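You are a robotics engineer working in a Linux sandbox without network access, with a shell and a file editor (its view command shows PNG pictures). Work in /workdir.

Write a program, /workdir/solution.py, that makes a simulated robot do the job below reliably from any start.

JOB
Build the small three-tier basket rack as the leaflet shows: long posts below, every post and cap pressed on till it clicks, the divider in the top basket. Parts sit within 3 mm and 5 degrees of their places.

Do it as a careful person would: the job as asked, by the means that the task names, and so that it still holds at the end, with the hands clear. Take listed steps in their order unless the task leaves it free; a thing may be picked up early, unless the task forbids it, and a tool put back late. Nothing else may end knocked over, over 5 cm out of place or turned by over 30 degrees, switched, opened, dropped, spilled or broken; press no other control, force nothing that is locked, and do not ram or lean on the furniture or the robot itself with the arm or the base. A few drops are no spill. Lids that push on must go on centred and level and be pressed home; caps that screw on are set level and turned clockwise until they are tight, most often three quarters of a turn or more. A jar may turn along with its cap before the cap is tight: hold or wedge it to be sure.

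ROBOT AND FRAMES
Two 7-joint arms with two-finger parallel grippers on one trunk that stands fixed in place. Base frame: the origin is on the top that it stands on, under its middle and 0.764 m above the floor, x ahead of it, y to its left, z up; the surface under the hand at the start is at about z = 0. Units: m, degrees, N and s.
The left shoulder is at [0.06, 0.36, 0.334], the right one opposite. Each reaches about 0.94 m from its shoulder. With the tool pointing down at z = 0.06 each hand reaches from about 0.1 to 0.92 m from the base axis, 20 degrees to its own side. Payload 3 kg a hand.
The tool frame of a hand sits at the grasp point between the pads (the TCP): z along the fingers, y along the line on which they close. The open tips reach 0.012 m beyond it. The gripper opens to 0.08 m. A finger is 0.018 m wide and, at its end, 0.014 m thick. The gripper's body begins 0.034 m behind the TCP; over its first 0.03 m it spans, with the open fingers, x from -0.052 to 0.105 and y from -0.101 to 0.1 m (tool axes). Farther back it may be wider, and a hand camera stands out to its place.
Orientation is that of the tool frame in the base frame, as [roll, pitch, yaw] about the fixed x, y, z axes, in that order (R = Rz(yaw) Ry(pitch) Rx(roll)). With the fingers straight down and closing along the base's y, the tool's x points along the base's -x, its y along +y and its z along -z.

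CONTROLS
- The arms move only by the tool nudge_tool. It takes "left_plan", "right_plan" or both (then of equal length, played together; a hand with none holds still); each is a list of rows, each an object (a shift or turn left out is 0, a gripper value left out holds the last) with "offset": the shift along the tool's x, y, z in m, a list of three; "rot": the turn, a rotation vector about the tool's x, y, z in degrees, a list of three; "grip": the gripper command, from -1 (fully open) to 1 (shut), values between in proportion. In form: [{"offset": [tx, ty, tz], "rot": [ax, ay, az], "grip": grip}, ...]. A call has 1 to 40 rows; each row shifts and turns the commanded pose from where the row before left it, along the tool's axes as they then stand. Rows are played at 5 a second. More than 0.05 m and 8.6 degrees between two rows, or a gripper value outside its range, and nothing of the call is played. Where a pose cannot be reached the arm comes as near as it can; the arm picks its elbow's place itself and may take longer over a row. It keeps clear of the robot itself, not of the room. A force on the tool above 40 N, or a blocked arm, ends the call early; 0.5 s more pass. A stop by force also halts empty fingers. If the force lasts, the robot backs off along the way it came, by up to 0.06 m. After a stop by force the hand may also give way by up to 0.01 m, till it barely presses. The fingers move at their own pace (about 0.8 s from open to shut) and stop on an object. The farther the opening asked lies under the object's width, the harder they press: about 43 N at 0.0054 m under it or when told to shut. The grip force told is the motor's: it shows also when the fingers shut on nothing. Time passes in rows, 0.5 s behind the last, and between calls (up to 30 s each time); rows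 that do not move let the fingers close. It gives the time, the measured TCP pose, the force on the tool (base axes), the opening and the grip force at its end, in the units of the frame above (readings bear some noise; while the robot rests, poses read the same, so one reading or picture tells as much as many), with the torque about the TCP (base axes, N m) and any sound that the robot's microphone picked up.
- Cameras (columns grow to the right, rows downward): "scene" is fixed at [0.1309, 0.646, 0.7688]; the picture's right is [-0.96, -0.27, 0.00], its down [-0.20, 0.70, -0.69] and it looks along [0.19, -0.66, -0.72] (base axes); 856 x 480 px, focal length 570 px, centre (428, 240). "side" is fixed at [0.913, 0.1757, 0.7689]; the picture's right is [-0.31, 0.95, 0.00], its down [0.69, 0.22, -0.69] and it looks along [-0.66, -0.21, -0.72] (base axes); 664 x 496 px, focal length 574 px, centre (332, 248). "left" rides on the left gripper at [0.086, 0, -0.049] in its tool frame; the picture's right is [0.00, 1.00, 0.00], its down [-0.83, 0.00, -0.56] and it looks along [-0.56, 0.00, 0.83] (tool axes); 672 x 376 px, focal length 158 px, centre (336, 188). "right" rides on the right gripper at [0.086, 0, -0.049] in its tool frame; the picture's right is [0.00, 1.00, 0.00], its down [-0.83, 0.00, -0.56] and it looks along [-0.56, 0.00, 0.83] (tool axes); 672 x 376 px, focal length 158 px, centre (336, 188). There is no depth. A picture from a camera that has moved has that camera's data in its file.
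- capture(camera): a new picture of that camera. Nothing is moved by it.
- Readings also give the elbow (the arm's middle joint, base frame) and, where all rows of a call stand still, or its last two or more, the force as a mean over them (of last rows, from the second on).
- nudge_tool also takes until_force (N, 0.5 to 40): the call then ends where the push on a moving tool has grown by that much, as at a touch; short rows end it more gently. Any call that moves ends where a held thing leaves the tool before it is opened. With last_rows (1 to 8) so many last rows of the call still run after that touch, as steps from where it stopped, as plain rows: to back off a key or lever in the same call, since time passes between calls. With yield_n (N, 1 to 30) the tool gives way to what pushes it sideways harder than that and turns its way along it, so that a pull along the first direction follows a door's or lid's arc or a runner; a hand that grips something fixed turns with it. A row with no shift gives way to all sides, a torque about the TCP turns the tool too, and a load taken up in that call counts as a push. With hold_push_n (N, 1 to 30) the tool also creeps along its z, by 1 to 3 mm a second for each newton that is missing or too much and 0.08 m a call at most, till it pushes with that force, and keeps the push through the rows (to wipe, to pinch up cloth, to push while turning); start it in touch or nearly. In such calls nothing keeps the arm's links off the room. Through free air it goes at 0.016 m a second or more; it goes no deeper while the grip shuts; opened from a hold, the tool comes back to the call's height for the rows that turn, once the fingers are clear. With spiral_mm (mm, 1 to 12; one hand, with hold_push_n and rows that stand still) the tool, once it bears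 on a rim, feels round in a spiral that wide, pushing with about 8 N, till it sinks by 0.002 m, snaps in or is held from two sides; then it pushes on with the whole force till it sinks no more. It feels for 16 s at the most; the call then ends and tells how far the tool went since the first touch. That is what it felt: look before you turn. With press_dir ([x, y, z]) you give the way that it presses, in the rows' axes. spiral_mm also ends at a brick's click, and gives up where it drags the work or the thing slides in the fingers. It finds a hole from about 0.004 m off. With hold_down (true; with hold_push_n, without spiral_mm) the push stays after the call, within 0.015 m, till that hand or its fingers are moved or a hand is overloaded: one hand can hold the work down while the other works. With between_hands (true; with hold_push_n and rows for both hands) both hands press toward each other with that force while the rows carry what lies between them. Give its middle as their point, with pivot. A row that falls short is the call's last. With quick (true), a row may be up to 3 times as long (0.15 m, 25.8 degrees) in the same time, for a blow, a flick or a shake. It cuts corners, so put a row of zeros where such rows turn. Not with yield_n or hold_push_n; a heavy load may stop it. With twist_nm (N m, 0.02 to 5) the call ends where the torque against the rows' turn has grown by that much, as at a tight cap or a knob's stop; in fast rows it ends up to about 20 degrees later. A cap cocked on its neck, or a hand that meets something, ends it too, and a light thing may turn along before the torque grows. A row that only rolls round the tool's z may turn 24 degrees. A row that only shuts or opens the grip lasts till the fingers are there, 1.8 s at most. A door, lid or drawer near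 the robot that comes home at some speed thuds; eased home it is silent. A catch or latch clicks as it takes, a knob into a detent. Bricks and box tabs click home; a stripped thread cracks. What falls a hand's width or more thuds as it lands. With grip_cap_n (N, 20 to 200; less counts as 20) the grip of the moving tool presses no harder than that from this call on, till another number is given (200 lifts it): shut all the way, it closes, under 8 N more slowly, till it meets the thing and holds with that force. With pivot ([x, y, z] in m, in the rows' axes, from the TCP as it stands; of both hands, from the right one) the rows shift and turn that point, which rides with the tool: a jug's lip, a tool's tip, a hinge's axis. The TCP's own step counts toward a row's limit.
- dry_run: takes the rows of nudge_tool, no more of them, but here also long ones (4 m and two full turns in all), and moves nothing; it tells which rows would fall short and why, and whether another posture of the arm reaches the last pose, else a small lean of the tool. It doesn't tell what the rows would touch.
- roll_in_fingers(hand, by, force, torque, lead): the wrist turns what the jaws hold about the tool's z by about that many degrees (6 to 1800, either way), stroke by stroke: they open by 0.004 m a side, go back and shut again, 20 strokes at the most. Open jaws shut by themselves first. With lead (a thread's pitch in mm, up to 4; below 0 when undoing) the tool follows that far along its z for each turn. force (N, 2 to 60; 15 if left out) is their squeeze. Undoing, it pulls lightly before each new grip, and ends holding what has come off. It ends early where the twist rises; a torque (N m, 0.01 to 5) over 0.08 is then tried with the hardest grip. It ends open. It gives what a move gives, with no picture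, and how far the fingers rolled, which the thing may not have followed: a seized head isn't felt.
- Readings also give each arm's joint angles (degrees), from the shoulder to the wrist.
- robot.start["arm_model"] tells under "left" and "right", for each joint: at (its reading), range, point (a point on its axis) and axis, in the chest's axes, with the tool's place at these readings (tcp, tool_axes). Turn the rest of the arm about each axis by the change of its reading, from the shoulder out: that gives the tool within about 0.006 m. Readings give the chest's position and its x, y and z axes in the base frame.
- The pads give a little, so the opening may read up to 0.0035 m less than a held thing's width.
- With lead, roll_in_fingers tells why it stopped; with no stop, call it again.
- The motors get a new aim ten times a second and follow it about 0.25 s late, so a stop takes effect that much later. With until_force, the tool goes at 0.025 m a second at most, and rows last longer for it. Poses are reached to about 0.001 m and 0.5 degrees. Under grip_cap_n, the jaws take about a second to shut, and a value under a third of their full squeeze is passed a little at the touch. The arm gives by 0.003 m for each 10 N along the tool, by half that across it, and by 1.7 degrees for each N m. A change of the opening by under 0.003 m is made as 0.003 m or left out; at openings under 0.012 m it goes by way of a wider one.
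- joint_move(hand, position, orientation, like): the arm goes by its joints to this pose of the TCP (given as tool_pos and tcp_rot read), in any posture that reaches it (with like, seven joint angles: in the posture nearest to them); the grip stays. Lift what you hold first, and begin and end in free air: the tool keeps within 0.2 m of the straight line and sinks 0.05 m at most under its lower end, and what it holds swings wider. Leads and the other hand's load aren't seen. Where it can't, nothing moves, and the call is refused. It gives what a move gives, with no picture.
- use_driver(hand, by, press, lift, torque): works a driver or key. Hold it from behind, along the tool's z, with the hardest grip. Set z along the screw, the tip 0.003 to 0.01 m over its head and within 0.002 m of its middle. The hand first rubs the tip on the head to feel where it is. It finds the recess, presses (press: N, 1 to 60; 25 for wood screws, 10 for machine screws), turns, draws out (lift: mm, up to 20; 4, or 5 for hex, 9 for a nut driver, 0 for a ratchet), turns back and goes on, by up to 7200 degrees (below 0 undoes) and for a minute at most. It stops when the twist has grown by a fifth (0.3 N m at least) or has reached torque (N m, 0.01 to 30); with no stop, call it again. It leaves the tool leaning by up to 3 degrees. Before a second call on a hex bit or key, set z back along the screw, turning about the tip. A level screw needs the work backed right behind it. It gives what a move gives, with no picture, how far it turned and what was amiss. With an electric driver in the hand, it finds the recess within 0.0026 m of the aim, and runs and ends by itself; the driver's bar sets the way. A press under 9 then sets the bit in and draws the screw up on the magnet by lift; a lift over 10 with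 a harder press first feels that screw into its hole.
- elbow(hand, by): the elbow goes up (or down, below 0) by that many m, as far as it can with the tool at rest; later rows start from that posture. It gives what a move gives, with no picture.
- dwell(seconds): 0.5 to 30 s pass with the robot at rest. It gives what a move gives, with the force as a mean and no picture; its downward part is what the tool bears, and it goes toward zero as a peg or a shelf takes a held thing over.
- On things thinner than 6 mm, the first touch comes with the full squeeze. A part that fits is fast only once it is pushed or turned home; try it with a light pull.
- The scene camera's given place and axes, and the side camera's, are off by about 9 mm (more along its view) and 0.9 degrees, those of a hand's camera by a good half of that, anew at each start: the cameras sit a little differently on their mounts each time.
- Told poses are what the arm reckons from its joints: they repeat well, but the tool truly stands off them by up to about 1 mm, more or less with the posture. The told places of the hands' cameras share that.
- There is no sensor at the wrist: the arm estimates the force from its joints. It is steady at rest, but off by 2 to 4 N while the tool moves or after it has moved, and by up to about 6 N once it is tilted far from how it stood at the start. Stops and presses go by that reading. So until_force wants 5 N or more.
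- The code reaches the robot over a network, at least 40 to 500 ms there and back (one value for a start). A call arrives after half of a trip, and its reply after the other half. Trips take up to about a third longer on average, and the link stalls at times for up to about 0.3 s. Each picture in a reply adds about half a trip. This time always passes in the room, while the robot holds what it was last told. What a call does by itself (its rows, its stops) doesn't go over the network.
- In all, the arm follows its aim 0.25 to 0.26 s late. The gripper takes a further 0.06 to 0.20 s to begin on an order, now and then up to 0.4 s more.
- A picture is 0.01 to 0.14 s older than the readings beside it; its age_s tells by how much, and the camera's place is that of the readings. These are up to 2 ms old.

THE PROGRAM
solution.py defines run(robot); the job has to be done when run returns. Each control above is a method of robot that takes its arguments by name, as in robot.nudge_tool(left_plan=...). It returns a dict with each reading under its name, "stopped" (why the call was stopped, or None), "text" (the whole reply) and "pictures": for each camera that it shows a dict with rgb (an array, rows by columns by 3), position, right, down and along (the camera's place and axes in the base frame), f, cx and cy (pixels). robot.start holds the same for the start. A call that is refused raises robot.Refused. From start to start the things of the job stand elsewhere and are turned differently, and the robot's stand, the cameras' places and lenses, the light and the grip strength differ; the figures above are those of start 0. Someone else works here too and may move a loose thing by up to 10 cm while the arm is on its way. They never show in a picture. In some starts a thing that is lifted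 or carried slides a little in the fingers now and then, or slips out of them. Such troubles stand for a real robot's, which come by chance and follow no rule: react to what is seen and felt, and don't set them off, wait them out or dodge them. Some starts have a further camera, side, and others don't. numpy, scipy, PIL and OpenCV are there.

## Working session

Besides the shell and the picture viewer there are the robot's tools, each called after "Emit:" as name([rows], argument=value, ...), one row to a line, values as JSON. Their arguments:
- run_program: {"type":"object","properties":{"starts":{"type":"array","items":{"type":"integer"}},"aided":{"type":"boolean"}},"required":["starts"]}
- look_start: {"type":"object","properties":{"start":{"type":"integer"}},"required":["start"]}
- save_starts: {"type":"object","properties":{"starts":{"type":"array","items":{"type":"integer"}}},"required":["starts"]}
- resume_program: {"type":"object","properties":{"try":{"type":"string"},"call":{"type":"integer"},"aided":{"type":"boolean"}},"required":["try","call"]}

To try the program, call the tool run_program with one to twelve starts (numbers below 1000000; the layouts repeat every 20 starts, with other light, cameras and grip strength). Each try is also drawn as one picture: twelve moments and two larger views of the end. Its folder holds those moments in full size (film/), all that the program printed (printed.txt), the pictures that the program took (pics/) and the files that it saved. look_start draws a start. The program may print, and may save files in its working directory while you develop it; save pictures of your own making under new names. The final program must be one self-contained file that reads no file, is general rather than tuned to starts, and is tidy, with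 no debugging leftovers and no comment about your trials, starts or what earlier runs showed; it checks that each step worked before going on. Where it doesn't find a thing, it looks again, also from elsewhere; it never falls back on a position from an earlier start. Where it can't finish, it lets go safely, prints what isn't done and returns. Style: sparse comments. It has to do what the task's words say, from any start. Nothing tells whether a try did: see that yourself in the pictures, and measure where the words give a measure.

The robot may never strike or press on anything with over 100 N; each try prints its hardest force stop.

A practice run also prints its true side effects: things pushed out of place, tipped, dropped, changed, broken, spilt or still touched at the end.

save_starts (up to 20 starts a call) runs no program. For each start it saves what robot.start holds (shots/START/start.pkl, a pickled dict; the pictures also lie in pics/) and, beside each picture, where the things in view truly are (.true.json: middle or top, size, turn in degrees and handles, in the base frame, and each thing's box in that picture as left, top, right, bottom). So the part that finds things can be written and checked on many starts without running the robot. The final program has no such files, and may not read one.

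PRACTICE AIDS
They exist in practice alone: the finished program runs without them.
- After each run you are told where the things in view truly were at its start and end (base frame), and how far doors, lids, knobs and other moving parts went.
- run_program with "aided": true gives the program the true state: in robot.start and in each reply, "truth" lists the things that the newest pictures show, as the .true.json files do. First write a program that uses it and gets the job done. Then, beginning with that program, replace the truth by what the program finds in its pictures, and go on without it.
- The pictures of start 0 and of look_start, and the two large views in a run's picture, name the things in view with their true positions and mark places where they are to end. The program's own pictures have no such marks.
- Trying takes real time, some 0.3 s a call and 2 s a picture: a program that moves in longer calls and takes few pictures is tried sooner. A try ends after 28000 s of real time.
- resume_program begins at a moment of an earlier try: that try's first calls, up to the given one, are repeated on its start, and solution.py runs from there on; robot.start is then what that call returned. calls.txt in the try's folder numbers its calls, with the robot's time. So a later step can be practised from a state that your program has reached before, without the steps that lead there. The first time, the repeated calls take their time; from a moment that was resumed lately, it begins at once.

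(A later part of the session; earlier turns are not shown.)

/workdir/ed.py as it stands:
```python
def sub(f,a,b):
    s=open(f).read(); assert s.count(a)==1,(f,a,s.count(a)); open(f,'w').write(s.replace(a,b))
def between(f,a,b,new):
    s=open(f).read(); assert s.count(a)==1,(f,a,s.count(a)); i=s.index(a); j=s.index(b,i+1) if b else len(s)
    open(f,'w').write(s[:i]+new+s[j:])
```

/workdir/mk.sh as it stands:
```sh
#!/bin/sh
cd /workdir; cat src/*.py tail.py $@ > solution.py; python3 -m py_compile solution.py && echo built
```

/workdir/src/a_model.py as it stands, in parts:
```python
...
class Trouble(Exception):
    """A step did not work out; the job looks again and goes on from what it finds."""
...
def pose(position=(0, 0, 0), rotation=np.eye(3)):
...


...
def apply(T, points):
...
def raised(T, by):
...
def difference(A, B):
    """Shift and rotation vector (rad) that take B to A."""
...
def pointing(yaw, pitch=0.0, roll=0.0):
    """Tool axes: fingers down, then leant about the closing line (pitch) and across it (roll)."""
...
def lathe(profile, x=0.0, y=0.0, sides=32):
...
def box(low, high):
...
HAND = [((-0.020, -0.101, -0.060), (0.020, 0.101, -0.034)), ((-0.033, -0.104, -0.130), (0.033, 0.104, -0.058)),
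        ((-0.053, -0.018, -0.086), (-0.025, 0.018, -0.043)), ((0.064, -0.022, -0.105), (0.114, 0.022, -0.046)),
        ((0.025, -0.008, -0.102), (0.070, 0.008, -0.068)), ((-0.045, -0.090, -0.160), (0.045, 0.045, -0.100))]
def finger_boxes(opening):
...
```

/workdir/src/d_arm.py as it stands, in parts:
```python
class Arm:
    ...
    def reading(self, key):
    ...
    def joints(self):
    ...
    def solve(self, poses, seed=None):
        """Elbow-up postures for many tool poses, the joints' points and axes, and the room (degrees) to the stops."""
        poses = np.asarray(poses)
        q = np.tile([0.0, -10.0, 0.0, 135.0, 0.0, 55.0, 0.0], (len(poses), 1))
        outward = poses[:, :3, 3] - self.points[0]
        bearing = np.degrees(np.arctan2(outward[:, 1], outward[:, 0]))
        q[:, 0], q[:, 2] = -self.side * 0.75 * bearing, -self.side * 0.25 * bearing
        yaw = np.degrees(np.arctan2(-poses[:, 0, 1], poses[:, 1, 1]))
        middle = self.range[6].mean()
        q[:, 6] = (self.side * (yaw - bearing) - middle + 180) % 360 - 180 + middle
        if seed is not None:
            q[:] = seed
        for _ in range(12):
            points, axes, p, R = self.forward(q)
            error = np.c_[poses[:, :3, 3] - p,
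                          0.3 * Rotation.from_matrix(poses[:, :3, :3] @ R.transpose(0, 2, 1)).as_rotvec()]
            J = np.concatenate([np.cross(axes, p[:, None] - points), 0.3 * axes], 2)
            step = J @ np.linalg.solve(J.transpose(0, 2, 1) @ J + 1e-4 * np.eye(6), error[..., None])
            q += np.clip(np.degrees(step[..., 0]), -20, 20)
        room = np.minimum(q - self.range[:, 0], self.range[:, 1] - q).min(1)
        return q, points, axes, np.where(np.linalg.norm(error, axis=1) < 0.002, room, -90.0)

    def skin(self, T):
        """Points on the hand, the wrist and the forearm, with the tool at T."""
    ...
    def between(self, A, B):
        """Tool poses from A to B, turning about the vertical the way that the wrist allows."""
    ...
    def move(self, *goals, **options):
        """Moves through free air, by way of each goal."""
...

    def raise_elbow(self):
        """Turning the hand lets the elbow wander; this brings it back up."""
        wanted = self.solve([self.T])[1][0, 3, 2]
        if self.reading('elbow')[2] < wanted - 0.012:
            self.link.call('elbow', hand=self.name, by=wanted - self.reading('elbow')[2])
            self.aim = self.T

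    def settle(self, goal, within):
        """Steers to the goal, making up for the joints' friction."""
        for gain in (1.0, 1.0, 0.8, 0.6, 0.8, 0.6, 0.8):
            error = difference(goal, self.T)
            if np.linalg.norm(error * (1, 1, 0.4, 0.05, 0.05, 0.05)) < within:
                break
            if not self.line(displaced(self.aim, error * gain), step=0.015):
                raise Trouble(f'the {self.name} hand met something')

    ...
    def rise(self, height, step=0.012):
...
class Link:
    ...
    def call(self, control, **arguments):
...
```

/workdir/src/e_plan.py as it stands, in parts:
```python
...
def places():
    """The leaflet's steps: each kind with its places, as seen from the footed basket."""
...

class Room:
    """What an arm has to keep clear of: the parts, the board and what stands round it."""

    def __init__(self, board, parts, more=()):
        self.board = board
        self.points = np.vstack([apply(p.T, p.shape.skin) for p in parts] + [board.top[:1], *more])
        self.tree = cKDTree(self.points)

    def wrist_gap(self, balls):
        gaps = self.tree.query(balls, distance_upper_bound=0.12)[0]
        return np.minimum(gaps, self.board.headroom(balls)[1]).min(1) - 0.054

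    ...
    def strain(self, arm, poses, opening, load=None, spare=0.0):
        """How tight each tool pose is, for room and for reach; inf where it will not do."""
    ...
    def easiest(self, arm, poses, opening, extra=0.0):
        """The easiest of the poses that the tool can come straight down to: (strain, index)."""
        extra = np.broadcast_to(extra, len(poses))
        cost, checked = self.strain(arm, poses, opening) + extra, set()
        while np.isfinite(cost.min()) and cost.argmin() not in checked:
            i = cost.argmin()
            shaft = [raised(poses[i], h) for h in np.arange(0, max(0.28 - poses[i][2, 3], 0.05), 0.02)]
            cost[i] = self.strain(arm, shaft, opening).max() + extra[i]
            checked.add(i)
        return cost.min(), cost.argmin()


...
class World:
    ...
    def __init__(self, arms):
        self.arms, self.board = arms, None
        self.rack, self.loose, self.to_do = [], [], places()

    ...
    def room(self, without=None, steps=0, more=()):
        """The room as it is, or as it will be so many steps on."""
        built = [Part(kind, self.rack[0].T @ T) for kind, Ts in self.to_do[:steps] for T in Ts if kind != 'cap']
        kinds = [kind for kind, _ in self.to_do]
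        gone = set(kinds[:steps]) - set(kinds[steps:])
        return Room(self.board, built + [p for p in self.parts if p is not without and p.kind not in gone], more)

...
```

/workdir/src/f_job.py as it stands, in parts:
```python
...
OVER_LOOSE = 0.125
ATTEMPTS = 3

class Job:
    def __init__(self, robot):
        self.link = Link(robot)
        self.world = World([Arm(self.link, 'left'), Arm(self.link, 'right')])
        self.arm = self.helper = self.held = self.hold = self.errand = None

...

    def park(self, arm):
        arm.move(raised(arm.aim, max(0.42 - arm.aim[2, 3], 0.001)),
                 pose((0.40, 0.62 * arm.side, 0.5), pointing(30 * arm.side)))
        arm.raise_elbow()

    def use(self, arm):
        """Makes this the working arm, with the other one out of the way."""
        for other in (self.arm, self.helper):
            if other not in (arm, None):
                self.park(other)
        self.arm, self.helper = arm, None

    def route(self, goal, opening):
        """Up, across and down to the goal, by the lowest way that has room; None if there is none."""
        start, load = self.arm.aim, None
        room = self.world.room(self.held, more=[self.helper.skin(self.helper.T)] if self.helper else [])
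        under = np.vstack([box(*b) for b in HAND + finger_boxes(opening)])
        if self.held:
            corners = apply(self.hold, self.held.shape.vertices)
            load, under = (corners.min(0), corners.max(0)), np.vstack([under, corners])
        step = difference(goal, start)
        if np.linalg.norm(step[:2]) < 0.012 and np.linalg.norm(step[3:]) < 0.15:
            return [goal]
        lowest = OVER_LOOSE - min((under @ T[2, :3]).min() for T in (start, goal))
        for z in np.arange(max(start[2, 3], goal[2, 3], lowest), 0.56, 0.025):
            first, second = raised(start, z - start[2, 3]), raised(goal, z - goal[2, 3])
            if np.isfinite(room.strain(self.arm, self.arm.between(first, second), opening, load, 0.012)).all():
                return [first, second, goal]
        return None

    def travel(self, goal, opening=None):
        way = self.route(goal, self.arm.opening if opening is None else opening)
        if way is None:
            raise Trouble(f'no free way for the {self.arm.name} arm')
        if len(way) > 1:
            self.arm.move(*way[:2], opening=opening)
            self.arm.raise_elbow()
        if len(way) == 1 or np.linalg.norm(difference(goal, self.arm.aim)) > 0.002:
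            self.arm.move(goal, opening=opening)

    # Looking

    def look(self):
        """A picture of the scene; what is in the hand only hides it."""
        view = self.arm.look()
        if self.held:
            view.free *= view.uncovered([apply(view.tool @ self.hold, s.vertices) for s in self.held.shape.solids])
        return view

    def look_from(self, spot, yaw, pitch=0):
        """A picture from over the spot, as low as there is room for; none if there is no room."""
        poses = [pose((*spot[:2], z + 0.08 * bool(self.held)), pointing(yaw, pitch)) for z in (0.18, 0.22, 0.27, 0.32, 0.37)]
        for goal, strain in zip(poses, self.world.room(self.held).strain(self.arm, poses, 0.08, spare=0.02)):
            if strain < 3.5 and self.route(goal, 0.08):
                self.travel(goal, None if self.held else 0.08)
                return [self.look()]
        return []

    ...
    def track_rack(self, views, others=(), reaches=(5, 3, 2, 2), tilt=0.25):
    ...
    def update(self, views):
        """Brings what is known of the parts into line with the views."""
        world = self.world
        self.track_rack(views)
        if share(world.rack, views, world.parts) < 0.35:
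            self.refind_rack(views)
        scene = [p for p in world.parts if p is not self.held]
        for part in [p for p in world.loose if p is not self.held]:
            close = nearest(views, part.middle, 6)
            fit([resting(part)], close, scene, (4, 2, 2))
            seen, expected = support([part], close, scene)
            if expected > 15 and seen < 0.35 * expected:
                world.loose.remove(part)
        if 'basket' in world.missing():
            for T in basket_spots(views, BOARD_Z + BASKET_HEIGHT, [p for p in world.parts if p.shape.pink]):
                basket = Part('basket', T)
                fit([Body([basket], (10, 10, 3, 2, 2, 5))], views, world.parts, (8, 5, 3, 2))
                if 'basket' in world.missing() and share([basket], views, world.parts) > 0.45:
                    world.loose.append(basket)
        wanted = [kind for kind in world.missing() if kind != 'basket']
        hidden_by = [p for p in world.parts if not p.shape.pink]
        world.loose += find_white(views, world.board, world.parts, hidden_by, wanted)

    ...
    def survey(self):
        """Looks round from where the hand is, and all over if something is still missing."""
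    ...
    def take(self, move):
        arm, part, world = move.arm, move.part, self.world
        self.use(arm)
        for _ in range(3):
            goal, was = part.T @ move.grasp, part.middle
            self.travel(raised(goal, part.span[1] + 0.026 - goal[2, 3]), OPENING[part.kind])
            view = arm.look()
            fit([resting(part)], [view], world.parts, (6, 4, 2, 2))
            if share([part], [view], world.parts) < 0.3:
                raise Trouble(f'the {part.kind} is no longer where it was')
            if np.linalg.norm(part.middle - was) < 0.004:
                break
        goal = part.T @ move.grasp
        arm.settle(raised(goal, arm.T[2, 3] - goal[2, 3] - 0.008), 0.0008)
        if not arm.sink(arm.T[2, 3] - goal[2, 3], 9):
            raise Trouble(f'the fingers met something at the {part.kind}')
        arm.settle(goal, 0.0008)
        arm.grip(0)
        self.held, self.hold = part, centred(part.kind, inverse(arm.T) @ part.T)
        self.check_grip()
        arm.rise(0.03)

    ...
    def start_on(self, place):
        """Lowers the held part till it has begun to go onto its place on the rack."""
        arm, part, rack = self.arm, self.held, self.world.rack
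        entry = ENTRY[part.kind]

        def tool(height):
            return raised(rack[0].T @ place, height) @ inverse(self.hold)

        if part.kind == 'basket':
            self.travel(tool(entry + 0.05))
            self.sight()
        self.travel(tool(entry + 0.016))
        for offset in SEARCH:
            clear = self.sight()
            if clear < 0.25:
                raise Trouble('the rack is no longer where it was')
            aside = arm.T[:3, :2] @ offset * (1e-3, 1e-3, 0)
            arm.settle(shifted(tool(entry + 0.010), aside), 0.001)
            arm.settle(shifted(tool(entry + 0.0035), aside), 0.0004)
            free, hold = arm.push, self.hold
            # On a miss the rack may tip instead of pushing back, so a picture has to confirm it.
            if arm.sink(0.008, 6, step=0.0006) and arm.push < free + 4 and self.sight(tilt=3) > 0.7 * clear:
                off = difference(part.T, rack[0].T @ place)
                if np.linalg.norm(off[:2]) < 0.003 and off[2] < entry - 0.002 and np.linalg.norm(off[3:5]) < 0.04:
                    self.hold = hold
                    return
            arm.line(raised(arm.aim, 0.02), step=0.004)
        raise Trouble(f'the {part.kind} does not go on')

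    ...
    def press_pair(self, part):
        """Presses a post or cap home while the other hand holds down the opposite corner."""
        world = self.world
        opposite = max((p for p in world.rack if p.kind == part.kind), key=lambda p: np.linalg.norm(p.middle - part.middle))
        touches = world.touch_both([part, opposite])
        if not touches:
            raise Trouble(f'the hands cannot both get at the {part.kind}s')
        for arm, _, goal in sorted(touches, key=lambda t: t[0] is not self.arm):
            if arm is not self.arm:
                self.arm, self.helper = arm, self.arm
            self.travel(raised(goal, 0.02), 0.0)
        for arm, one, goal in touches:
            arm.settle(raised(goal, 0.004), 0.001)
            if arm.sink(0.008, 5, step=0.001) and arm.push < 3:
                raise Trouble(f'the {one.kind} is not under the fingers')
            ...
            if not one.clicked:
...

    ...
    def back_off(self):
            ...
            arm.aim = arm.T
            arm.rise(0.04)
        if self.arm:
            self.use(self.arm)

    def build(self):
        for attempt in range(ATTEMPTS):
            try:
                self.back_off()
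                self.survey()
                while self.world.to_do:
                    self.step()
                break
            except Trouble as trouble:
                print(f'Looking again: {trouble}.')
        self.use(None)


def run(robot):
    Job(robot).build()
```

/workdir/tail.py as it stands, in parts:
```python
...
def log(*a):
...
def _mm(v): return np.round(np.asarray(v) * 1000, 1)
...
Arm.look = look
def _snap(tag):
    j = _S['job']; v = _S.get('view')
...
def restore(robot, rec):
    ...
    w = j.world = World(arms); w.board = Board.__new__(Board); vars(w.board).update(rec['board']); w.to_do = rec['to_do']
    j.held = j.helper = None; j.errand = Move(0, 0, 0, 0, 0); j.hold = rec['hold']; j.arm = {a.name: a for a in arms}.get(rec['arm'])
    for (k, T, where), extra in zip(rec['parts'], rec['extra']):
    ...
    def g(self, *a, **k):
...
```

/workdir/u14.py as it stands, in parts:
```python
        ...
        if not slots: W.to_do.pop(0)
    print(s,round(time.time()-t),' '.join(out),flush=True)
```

```bash
cd /workdir && python3 - <<'E'
from ed import *
# columns and shunned poses
between('src/e_plan.py','class Room:','    def wrist_gap','''def column(y):
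    """Points round an arm's foot and shoulder, as far out as the other hand has to stay."""
    foot = lathe([(0.09, z) for z in np.arange(0.01, 0.24, 0.02)], sides=40)
    shoulder = np.array(lathe([(0.1, z) for z in np.arange(0.25, 0.46, 0.02)], sides=48)) * (1, 1.4, 1)
    return np.vstack([foot, shoulder]) + (0.06, y, 0)


COLUMNS = np.vstack([column(0.36), column(-0.36)])


class Room:
    """What an arm has to keep clear of: the parts, the board, what stands round it, and poses that have failed."""

    def __init__(self, board, parts, more=(), shunned=()):
        self.board, self.shunned = board, shunned
        points = np.vstack([apply(p.T, p.shape.skin) for p in parts] + [board.top[:1], *more])
        self.tree, self.points = cKDTree(points), np.vstack([points, COLUMNS[COLUMNS[:, 0] > 0.06]])

''')
sub('src/e_plan.py','''        extra = np.broadcast_to(extra, len(poses))
''','''        poses = np.asarray(poses)
        extra = np.zeros(len(poses)) + extra
        for T in self.shunned:
            near = np.linalg.norm(poses[:, :3, 3] - T[:3, 3], axis=1) < 0.02
            extra += 1.5 * (near & ((poses[:, :3, :3] * T[:3, :3]).sum((1, 2)) > 2.75))
''')
sub('src/e_plan.py','''self.rack, self.loose, self.to_do = [], [], places()''','''self.rack, self.loose, self.to_do, self.shunned = [], [], places(), []''')
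sub('src/e_plan.py','''        return Room(self.board, built + [p for p in self.parts if p is not without and p.kind not in gone], more)''',
'''        parts = [p for p in self.parts if p is not without and p.kind not in gone]
        return Room(self.board, built + parts, more, self.shunned)''')

sub('src/d_arm.py','''    def raise_elbow(self):''','''    def can_follow(self, *goals):
        poses = [self.aim]
        for goal in goals:
            poses += self.between(poses[-1], goal)
        stride = len(poses) // 40 + 1
        rows = self.rows(poses[:0:-stride][::-1])
        return 'fall short' not in self.link.robot.dry_run(**{f'{self.name}_plan': rows})['text']

    @property
    def wound_up(self):
        """Passing upright, the upper arm can turn over into a posture that runs into its stops."""
        return max(abs(self.joints[[0, 2]])) > 110

    def unwind(self):
        self.link.call('joint_move', hand=self.name, position=list(self.reading('tool_pos')),
                       orientation=list(self.reading('tcp_rot')), like=self.solve([self.T])[0][0].tolist())
        self.aim = self.T

    def raise_elbow(self):''')
sub('src/d_arm.py','''        for gain in (1.0, 1.0, 0.8, 0.6, 0.8, 0.6, 0.8):''','''        free = self.push
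        for gain in (1.0, 1.0, 0.8, 0.6, 0.8, 0.6, 0.8):''')
sub('src/d_arm.py','''step=0.015):
                raise''','''step=0.015) or self.push > free + 8:
                raise''')

between('src/f_job.py','    def park(self, arm):','    # Looking','''    def park(self, arm):
        rest = pose((0.40, 0.62 * arm.side, 0.5), pointing(30 * arm.side))
        way = self.route(arm, rest, arm.opening) if self.world.board else None
        arm.move(*way or (raised(arm.aim, max(0.36 - arm.aim[2, 3], 0.001)), rest))
        if arm.wound_up:
            arm.unwind()
        arm.raise_elbow()

    def use(self, arm):
        """Makes this the working arm, with the other one out of the way."""
        for other in (self.helper, self.arm):
            if other is not None and (other is not arm or arm.wound_up and not self.held):
                self.park(other)
        self.arm, self.helper = arm, None

    def route(self, arm, goal, opening):
        """Up, across and down to the goal, by the lowest way that has room; None if there is none."""
        start, load = arm.aim, None
        room = self.world.room(self.held, more=[a.skin(a.T) for a in (self.arm, self.helper) if a not in (arm, None)])
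        under = np.vstack([box(*b) for b in HAND + finger_boxes(opening)])
        if self.held:
            corners = apply(self.hold, self.held.shape.vertices)
            load, under = (corners.min(0), corners.max(0)), np.vstack([under, corners])
        step = difference(goal, start)
        if np.linalg.norm(step[:2]) < 0.012 and np.linalg.norm(step[3:]) < 0.15:
            return [goal]
        lowest = OVER_LOOSE - min((under @ T[2, :3]).min() for T in (start, goal))
        for z in np.arange(max(min(start[2, 3], goal[2, 3]), lowest), 0.56, 0.025):
            first, second = (raised(T, max(z - T[2, 3], 0)) for T in (start, goal))
            if (np.isfinite(room.strain(arm, arm.between(first, second), opening, load, 0.012)).all()
                    and arm.can_follow(first, second, goal)):
                return [first, second, goal]
        return None

    def follow(self, way, opening=None):
        if len(way) > 1:
            self.arm.move(*way[:-1], opening=opening)
            self.arm.raise_elbow()
        if len(way) == 1 or np.linalg.norm(difference(way[-1], self.arm.aim)) > 0.002:
            self.arm.move(way[-1], opening=opening)

    def travel(self, goal, opening=None):
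        way = self.route(self.arm, goal, self.arm.opening if opening is None else opening)
        if way is None:
            raise Trouble(f'no free way for the {self.arm.name} arm')
        self.follow(way, opening)

''')
sub('src/f_job.py','''            if strain < 3.5 and self.route(goal, 0.08):
                self.travel(goal, None if self.held else 0.08)
''','''            way = self.route(self.arm, goal, 0.08) if strain < 3.5 else None
            if way:
                self.follow(way, None if self.held else 0.08)
''')
sub('src/f_job.py','''        world = self.world
        self.track_rack(views)
        if share''','''        world = self.world
        if not views:
            return
        self.track_rack(views)
        if share''')
sub('src/f_job.py','''            goal, was = part.T @ move.grasp, part.middle
''','''            goal, was = part.T @ move.grasp, part.middle
            self.trying = goal
''')
sub('src/f_job.py','''        if part.kind == 'basket':
            self.travel(tool(entry + 0.05))''','''        self.trying = tool(0)
        if part.kind == 'basket':
            self.travel(tool(entry + 0.05))''')
sub('src/f_job.py','''                self.arm, self.helper = arm, self.arm
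''','''                self.arm, self.helper = arm, self.arm
            self.trying = goal
''')
sub('src/f_job.py','self.hold = self.errand = None','self.hold = self.errand = self.trying = None')
sub('src/f_job.py','''            arm.rise(0.04)
''','''            arm.rise(np.clip(0.3 - arm.T[2, 3], 0.02, 0.04))
''')
between('src/f_job.py','    def build(self):','def run(robot)','''    def build(self):
        world, setbacks = self.world, Counter()
        while world.to_do and setbacks[len(world.rack)] < ATTEMPTS:
            try:
                self.back_off()
                self.survey()
                while world.to_do:
                    self.step()
            except (Trouble, self.link.robot.Refused) as trouble:
                print(f'Looking again: {trouble}.')
                setbacks[len(world.rack)] += 1
                if self.trying is not None:
                    world.shunned.append(self.trying)
                self.trying = None
        self.use(None)


''')
sub('src/f_job.py','ATTEMPTS = 3','ATTEMPTS = 4')
sub('tail.py','j.held = j.helper = None;','j.held = j.helper = j.trying = None;')
sub('tail.py','''def _snap(tag):''','''_cf = Arm.can_follow
def can_follow(self, *g):
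    r = _cf(self, *g); _S['n'] += 1
    if not r: log('  note dry-short', _mm(g[-1][:3, 3]).round(), _mm(g[0][2, 3]).round())
    return r
Arm.can_follow = can_follow
def _snap(tag):''')
E
grep -n "dry_run" runs/015_start1/calls.txt | head -2 | cut -c1-150; sed -i 's/^print(s,round/    print(s,round/' u14.py; (python3 u14.py 0 1 2 3 4 5 6 7 8 9 & python3 u14.py 10 11 12 13 14 15 16 17 18 19; wait) 2>&1 | sort -n | cut -c1-330
```

```text
4:4 13.4 s dry_run
5:5 13.5 s dry_run
0 33 [cap [430 -87]>[ 480 -100] r1.2] lR0.2 lR0.2 lR0.4 lR0.7 bR0.4 [cap [479 107]>[480 240] l0.4] [cap [505 167]>[440 260] l1.5] [cap [ 480 -100]>[480 280] r2.3] sL0.8 sL0.3 sL1.3/10 sL0.9 bL0.8 cL1.2 cR2.6/-20 cL2.5 cL1.8 dL2.6/10
1 38 [cap [482 -66]>[480  20] r1.0] lR0.3 lR0.4 lR0.5 lR1.5/-10 bR0.8 [cap [480  20]>[ 480 -260] l0.9] [cap [422  45]>[ 420 -300] l2.9] [cap [511  78]>[300 220] r3.0] sL0.6 sL0.4 sL1.2/10 sL0.3 bR1.3 cR1.4 cR1.3/-10 cR1.5 cL3.8/-10 dL2.6/10
2 49 [cap [414  38]>[480 120] r1.0] lR0.2 lR0.2 lR0.4 lR0.7 [cap [296 181]>[240 280] r1.9] bR0.4 [cap [480 120]>[480 220] l0.6] [cap [ 471 -103]>[480 260] r2.0] [cap [410 -96]>[420 260] l2.1] sL0.4 sL0.3 sL1.2/10 sL0.9 bL3.1/-15 cL1.3 cR1.8/-10 cL2.6 cL1.9 dL2.6/10
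3 53 [cap [468   8]>[200 160] r1.0] [cap [423 -68]>[460 -80] l3.4] lR0.6 lR0.2 lR0.4 lR0.7 bR0.4 [cap [467  91]>[480 240] r1.8] [cap [507 124]>[440 260] l2.0] [cap [460 -80]>[480 280] r2.3] [cap [200 160]>[240 280] r2.7] sL0.8 sL0.3 sL1.3/10 sL0.9 bL0.8 cL1.2 cR1.8/-10 cL2.5 cL1.8 dL2.6/10
4 31 [cap [405   5]>[480 100] l1.5] [cap [430  41]>[ 220 -240] l1.3] lR0.6 lR0.2 lR0.4 lR0.7 bR0.4 [cap [480 100]>[480 240] l1.1] [cap [497 141]>[440 260] l1.3] [cap [510   0]>[480 280] l3.4] sL0.4 sL0.3 sL1.3/10 sL0.9 bL0.8 cL1.2 cL1.5 cL2.1 cL1.8 dL2.6/10
5 44 [cap [471  21]>[480 120] r0.7] [cap [425  16]>[320 320] r1.7] [cap [441 -67]>[ 220 -220] l2.5] lR0.6 lR0.2 lR0.4 lR0.7 bR0.4 [cap [480 120]>[480 240] l0.4] sL0.4 sL0.3 sL1.3/10 sL0.9 bL0.8 cL1.2 cR2.1/-20 cR1.5/-10 cL2.6/-10 dL2.6/10
6 46 [cap [407  25]>[480 120] l1.1] [cap [494  30]>[460  60] l1.5] lR0.6 lR0.2 lR0.4 lR0.7 bR0.4 [cap [480 120]>[480 240] l0.4] [cap [513 177]>[480 280] l2.0] [cap [460  60]>[440 260] r2.6] sL0.8 sL0.3 sL1.3/10 sL0.9 bL0.8 [cap [476 -73]>[ 480 -200] l6.3] cL1.2 cR1.5 cL2.5 cL1.8 dL2.6/10
7 52 [cap [401 -78]>[480  40] r1.9] [cap [ 450 -147]>[ 440 -160] l3.9] lR0.7 lR0.4 lR0.6 lR1.5/-10 bR0.9 [cap [480  40]>[480 140] l0.6] [cap [433  23]>[440 180] l1.2] [cap [ 440 -160]>[400 200] r2.0] sL0.6 sL1.3 sL0.6 sL0.3 bL0.6 cL0.9 cL1.4 cL1.4 cL3.0/20 dL2.5/10
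8 67 [cap [472  47]>[480 120] r0.6] [cap [421  10]>[460  60] r1.3] [cap [413 -86]>[440 120] r1.7] lR0.2 lR0.2 lR0.4 lR0.7 bR0.4 [cap [480 120]>[480 240] l0.4] [cap [440 120]>[440 260] l1.0] [cap [489 -92]>[480 280] r2.5] [cap [460  60]>[400 280] r2.6] sL0.8 sL0.3 sL1.3/10 sL0.9 bL0.8 cL1.2 cL1.6 cL2.1 cL1.8 dL2.6/10
9 56 [cap [ 333 -106]>[ 220 -220] l2.3] lR0.6 lR0.2 lR0.4 lR0.7 [cap [300 179]>[240 280] r1.9] bR0.4 [cap [449 103]>[480 240] l1.4] [cap [439 -79]>[440 260] l2.0] sL0.4 sL0.3 sL1.3/10 sL0.9 bR4.1/-15 cR1.4/-10 cL1.6 cL1.3 cL2.2/-10 dL2.6/10
10 27 [cap [430  27]>[480 140] l1.6] lR0.6 lR0.2 lR0.4 lR0.7 bR0.4 [cap [480 140]>[480 240] l1.3] [cap [472 101]>[440 260] l0.6] sL0.4 sL0.3 sL1.3/10 sL0.9 bL1.4 cL1.2 cL1.2 cR3.4/20 cL3.0/10 dL2.6/10
11 43 [cap [412  41]>[440 200] r1.2] [cap [ 307 -114]>[460 140] l3.9] lR0.5 lR0.2 lR0.4 lR0.6 bR0.5 [cap [460 140]>[480 240] l0.5] [cap [476  94]>[440 260] l1.8] [cap [460 -71]>[480 280] r2.7] sL0.8 sL0.3 sL1.3/10 sL0.9 bL0.9 cL1.2 cL2.0/20 cL1.9 cL1.8 dL2.8/10
12 25 lR0.6 lR0.2 lR0.4 lR0.7 bR0.7 [cap [514 185]>[480 240] l2.1] [cap [488 -88]>[440 260] r2.7] sL0.8 sL0.3 sL1.3/10 sL0.9 bL0.9 cL1.2 cL1.2 cL2.6/-30 cL2.8/-30 dL2.6/10
13 23 [cap [408 -60]>[480   0] l1.2] lR0.7 lR0.4 lR0.5 lR1.6/-20 bR1.0 [cap [480   0]>[480 140] l1.1] [cap [499  53]>[480 180] l1.4] sL0.2 sL0.3 sL1.2/10 sL0.3 bL0.8 cL1.9 cL1.2 cL2.8/-30 cR3.9/10 dL2.9/10
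14 45 [cap [484   6]>[480 120] r2.6] [cap [ 509 -146]>[440 140] r5.8] lR0.2 lR0.2 lR0.4 lR0.6 bR0.4 [cap [480 120]>[480 240] l0.6] [cap [440 140]>[440 260] l0.7] [cap [ 503 -109]>[480 280] l2.9] [cap [430 -88]>[ 300 -220] l3.0] sL0.4 sL0.3 sL1.3/10 sL1.0 bL0.8 cL1.3/-10 cL1.2 cL2.3 cL1.9 dL2.7/10
15 37 [cap [473  -7]>[ 340 -260] l3.4] lR0.6 lR0.2 lR0.4 lR0.7 bR0.4 [cap [473 121]>[480 220] l0.4] [cap [410  65]>[440 260] l3.0] sL0.4 sL0.3 sL1.3/10 sL1.0 bL1.2 cL1.2 cL1.4 cL1.4/-10 cL2.6/-30 dL2.9/10
16 38 lR0.7 lR0.4 lR0.7 lR2.2/20 [cap [257 130]>[260 240] r1.9] bR0.5 [cap [433  68]>[440 180] l0.3] [cap [ 461 -200]>[400 200] r2.5] [cap [459 -10]>[360 220] r2.8] sL0.8 sL1.3 sL0.9/10 sL1.5 bL0.6 cL1.3 cL1.4 cR1.8/-10 cR2.0/-20 dL3.0/10
17 38 [cap [473 -64]>[480   0] r0.7] [cap [416 -15]>[ 300 -360] l1.2] lR0.7 lR0.4 lR0.6 lR1.6/-20 bR0.9 [cap [461  32]>[480 140] l0.3] [cap [480   0]>[440 160] l1.1] [cap [ 508 -168]>[480 200] r4.3] sL0.6 sL0.5 sL1.4 sL0.3 bL0.7 cL0.8 cL1.2 cL1.2 cL2.2/-20 dL2.4/10
18 56 [cap [486  86]>[480 180] r1.0] [cap [415  86]>[ 220 -220] l1.3] [cap [420 -26]>[ 380 -100] l1.5] lR0.5 lR0.2 lR0.5 lR0.3 bR0.3 [cap [480 180]>[480 280] l0.4] [cap [442 174]>[440 320] l1.0] sL0.4 sL0.4 sL0.4 sL1.9/-30 bR0.9 cR1.9/20 cL1.6 cL1.1 cL2.1/-10 dL2.8/10
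19 56 [cap [412 -97]>[480 140] r1.3] [cap [429  21]>[480 100] l1.6] [cap [302 146]>[440 120] r2.7] lR0.2 lR0.2 lR0.4 lR0.7 bR0.4 [cap [480 100]>[480 240] l1.1] [cap [480 140]>[440 260] l0.3] [cap [440 120]>[480 280] l1.0] sL0.4 sL0.3 sL1.3/10 sL0.9 bL0.8 cL1.2 cR2.1/-20 cL2.5 cL1.8 dL2.6/10
```

```bash
cd /workdir && ./mk.sh
```

```text
built
```

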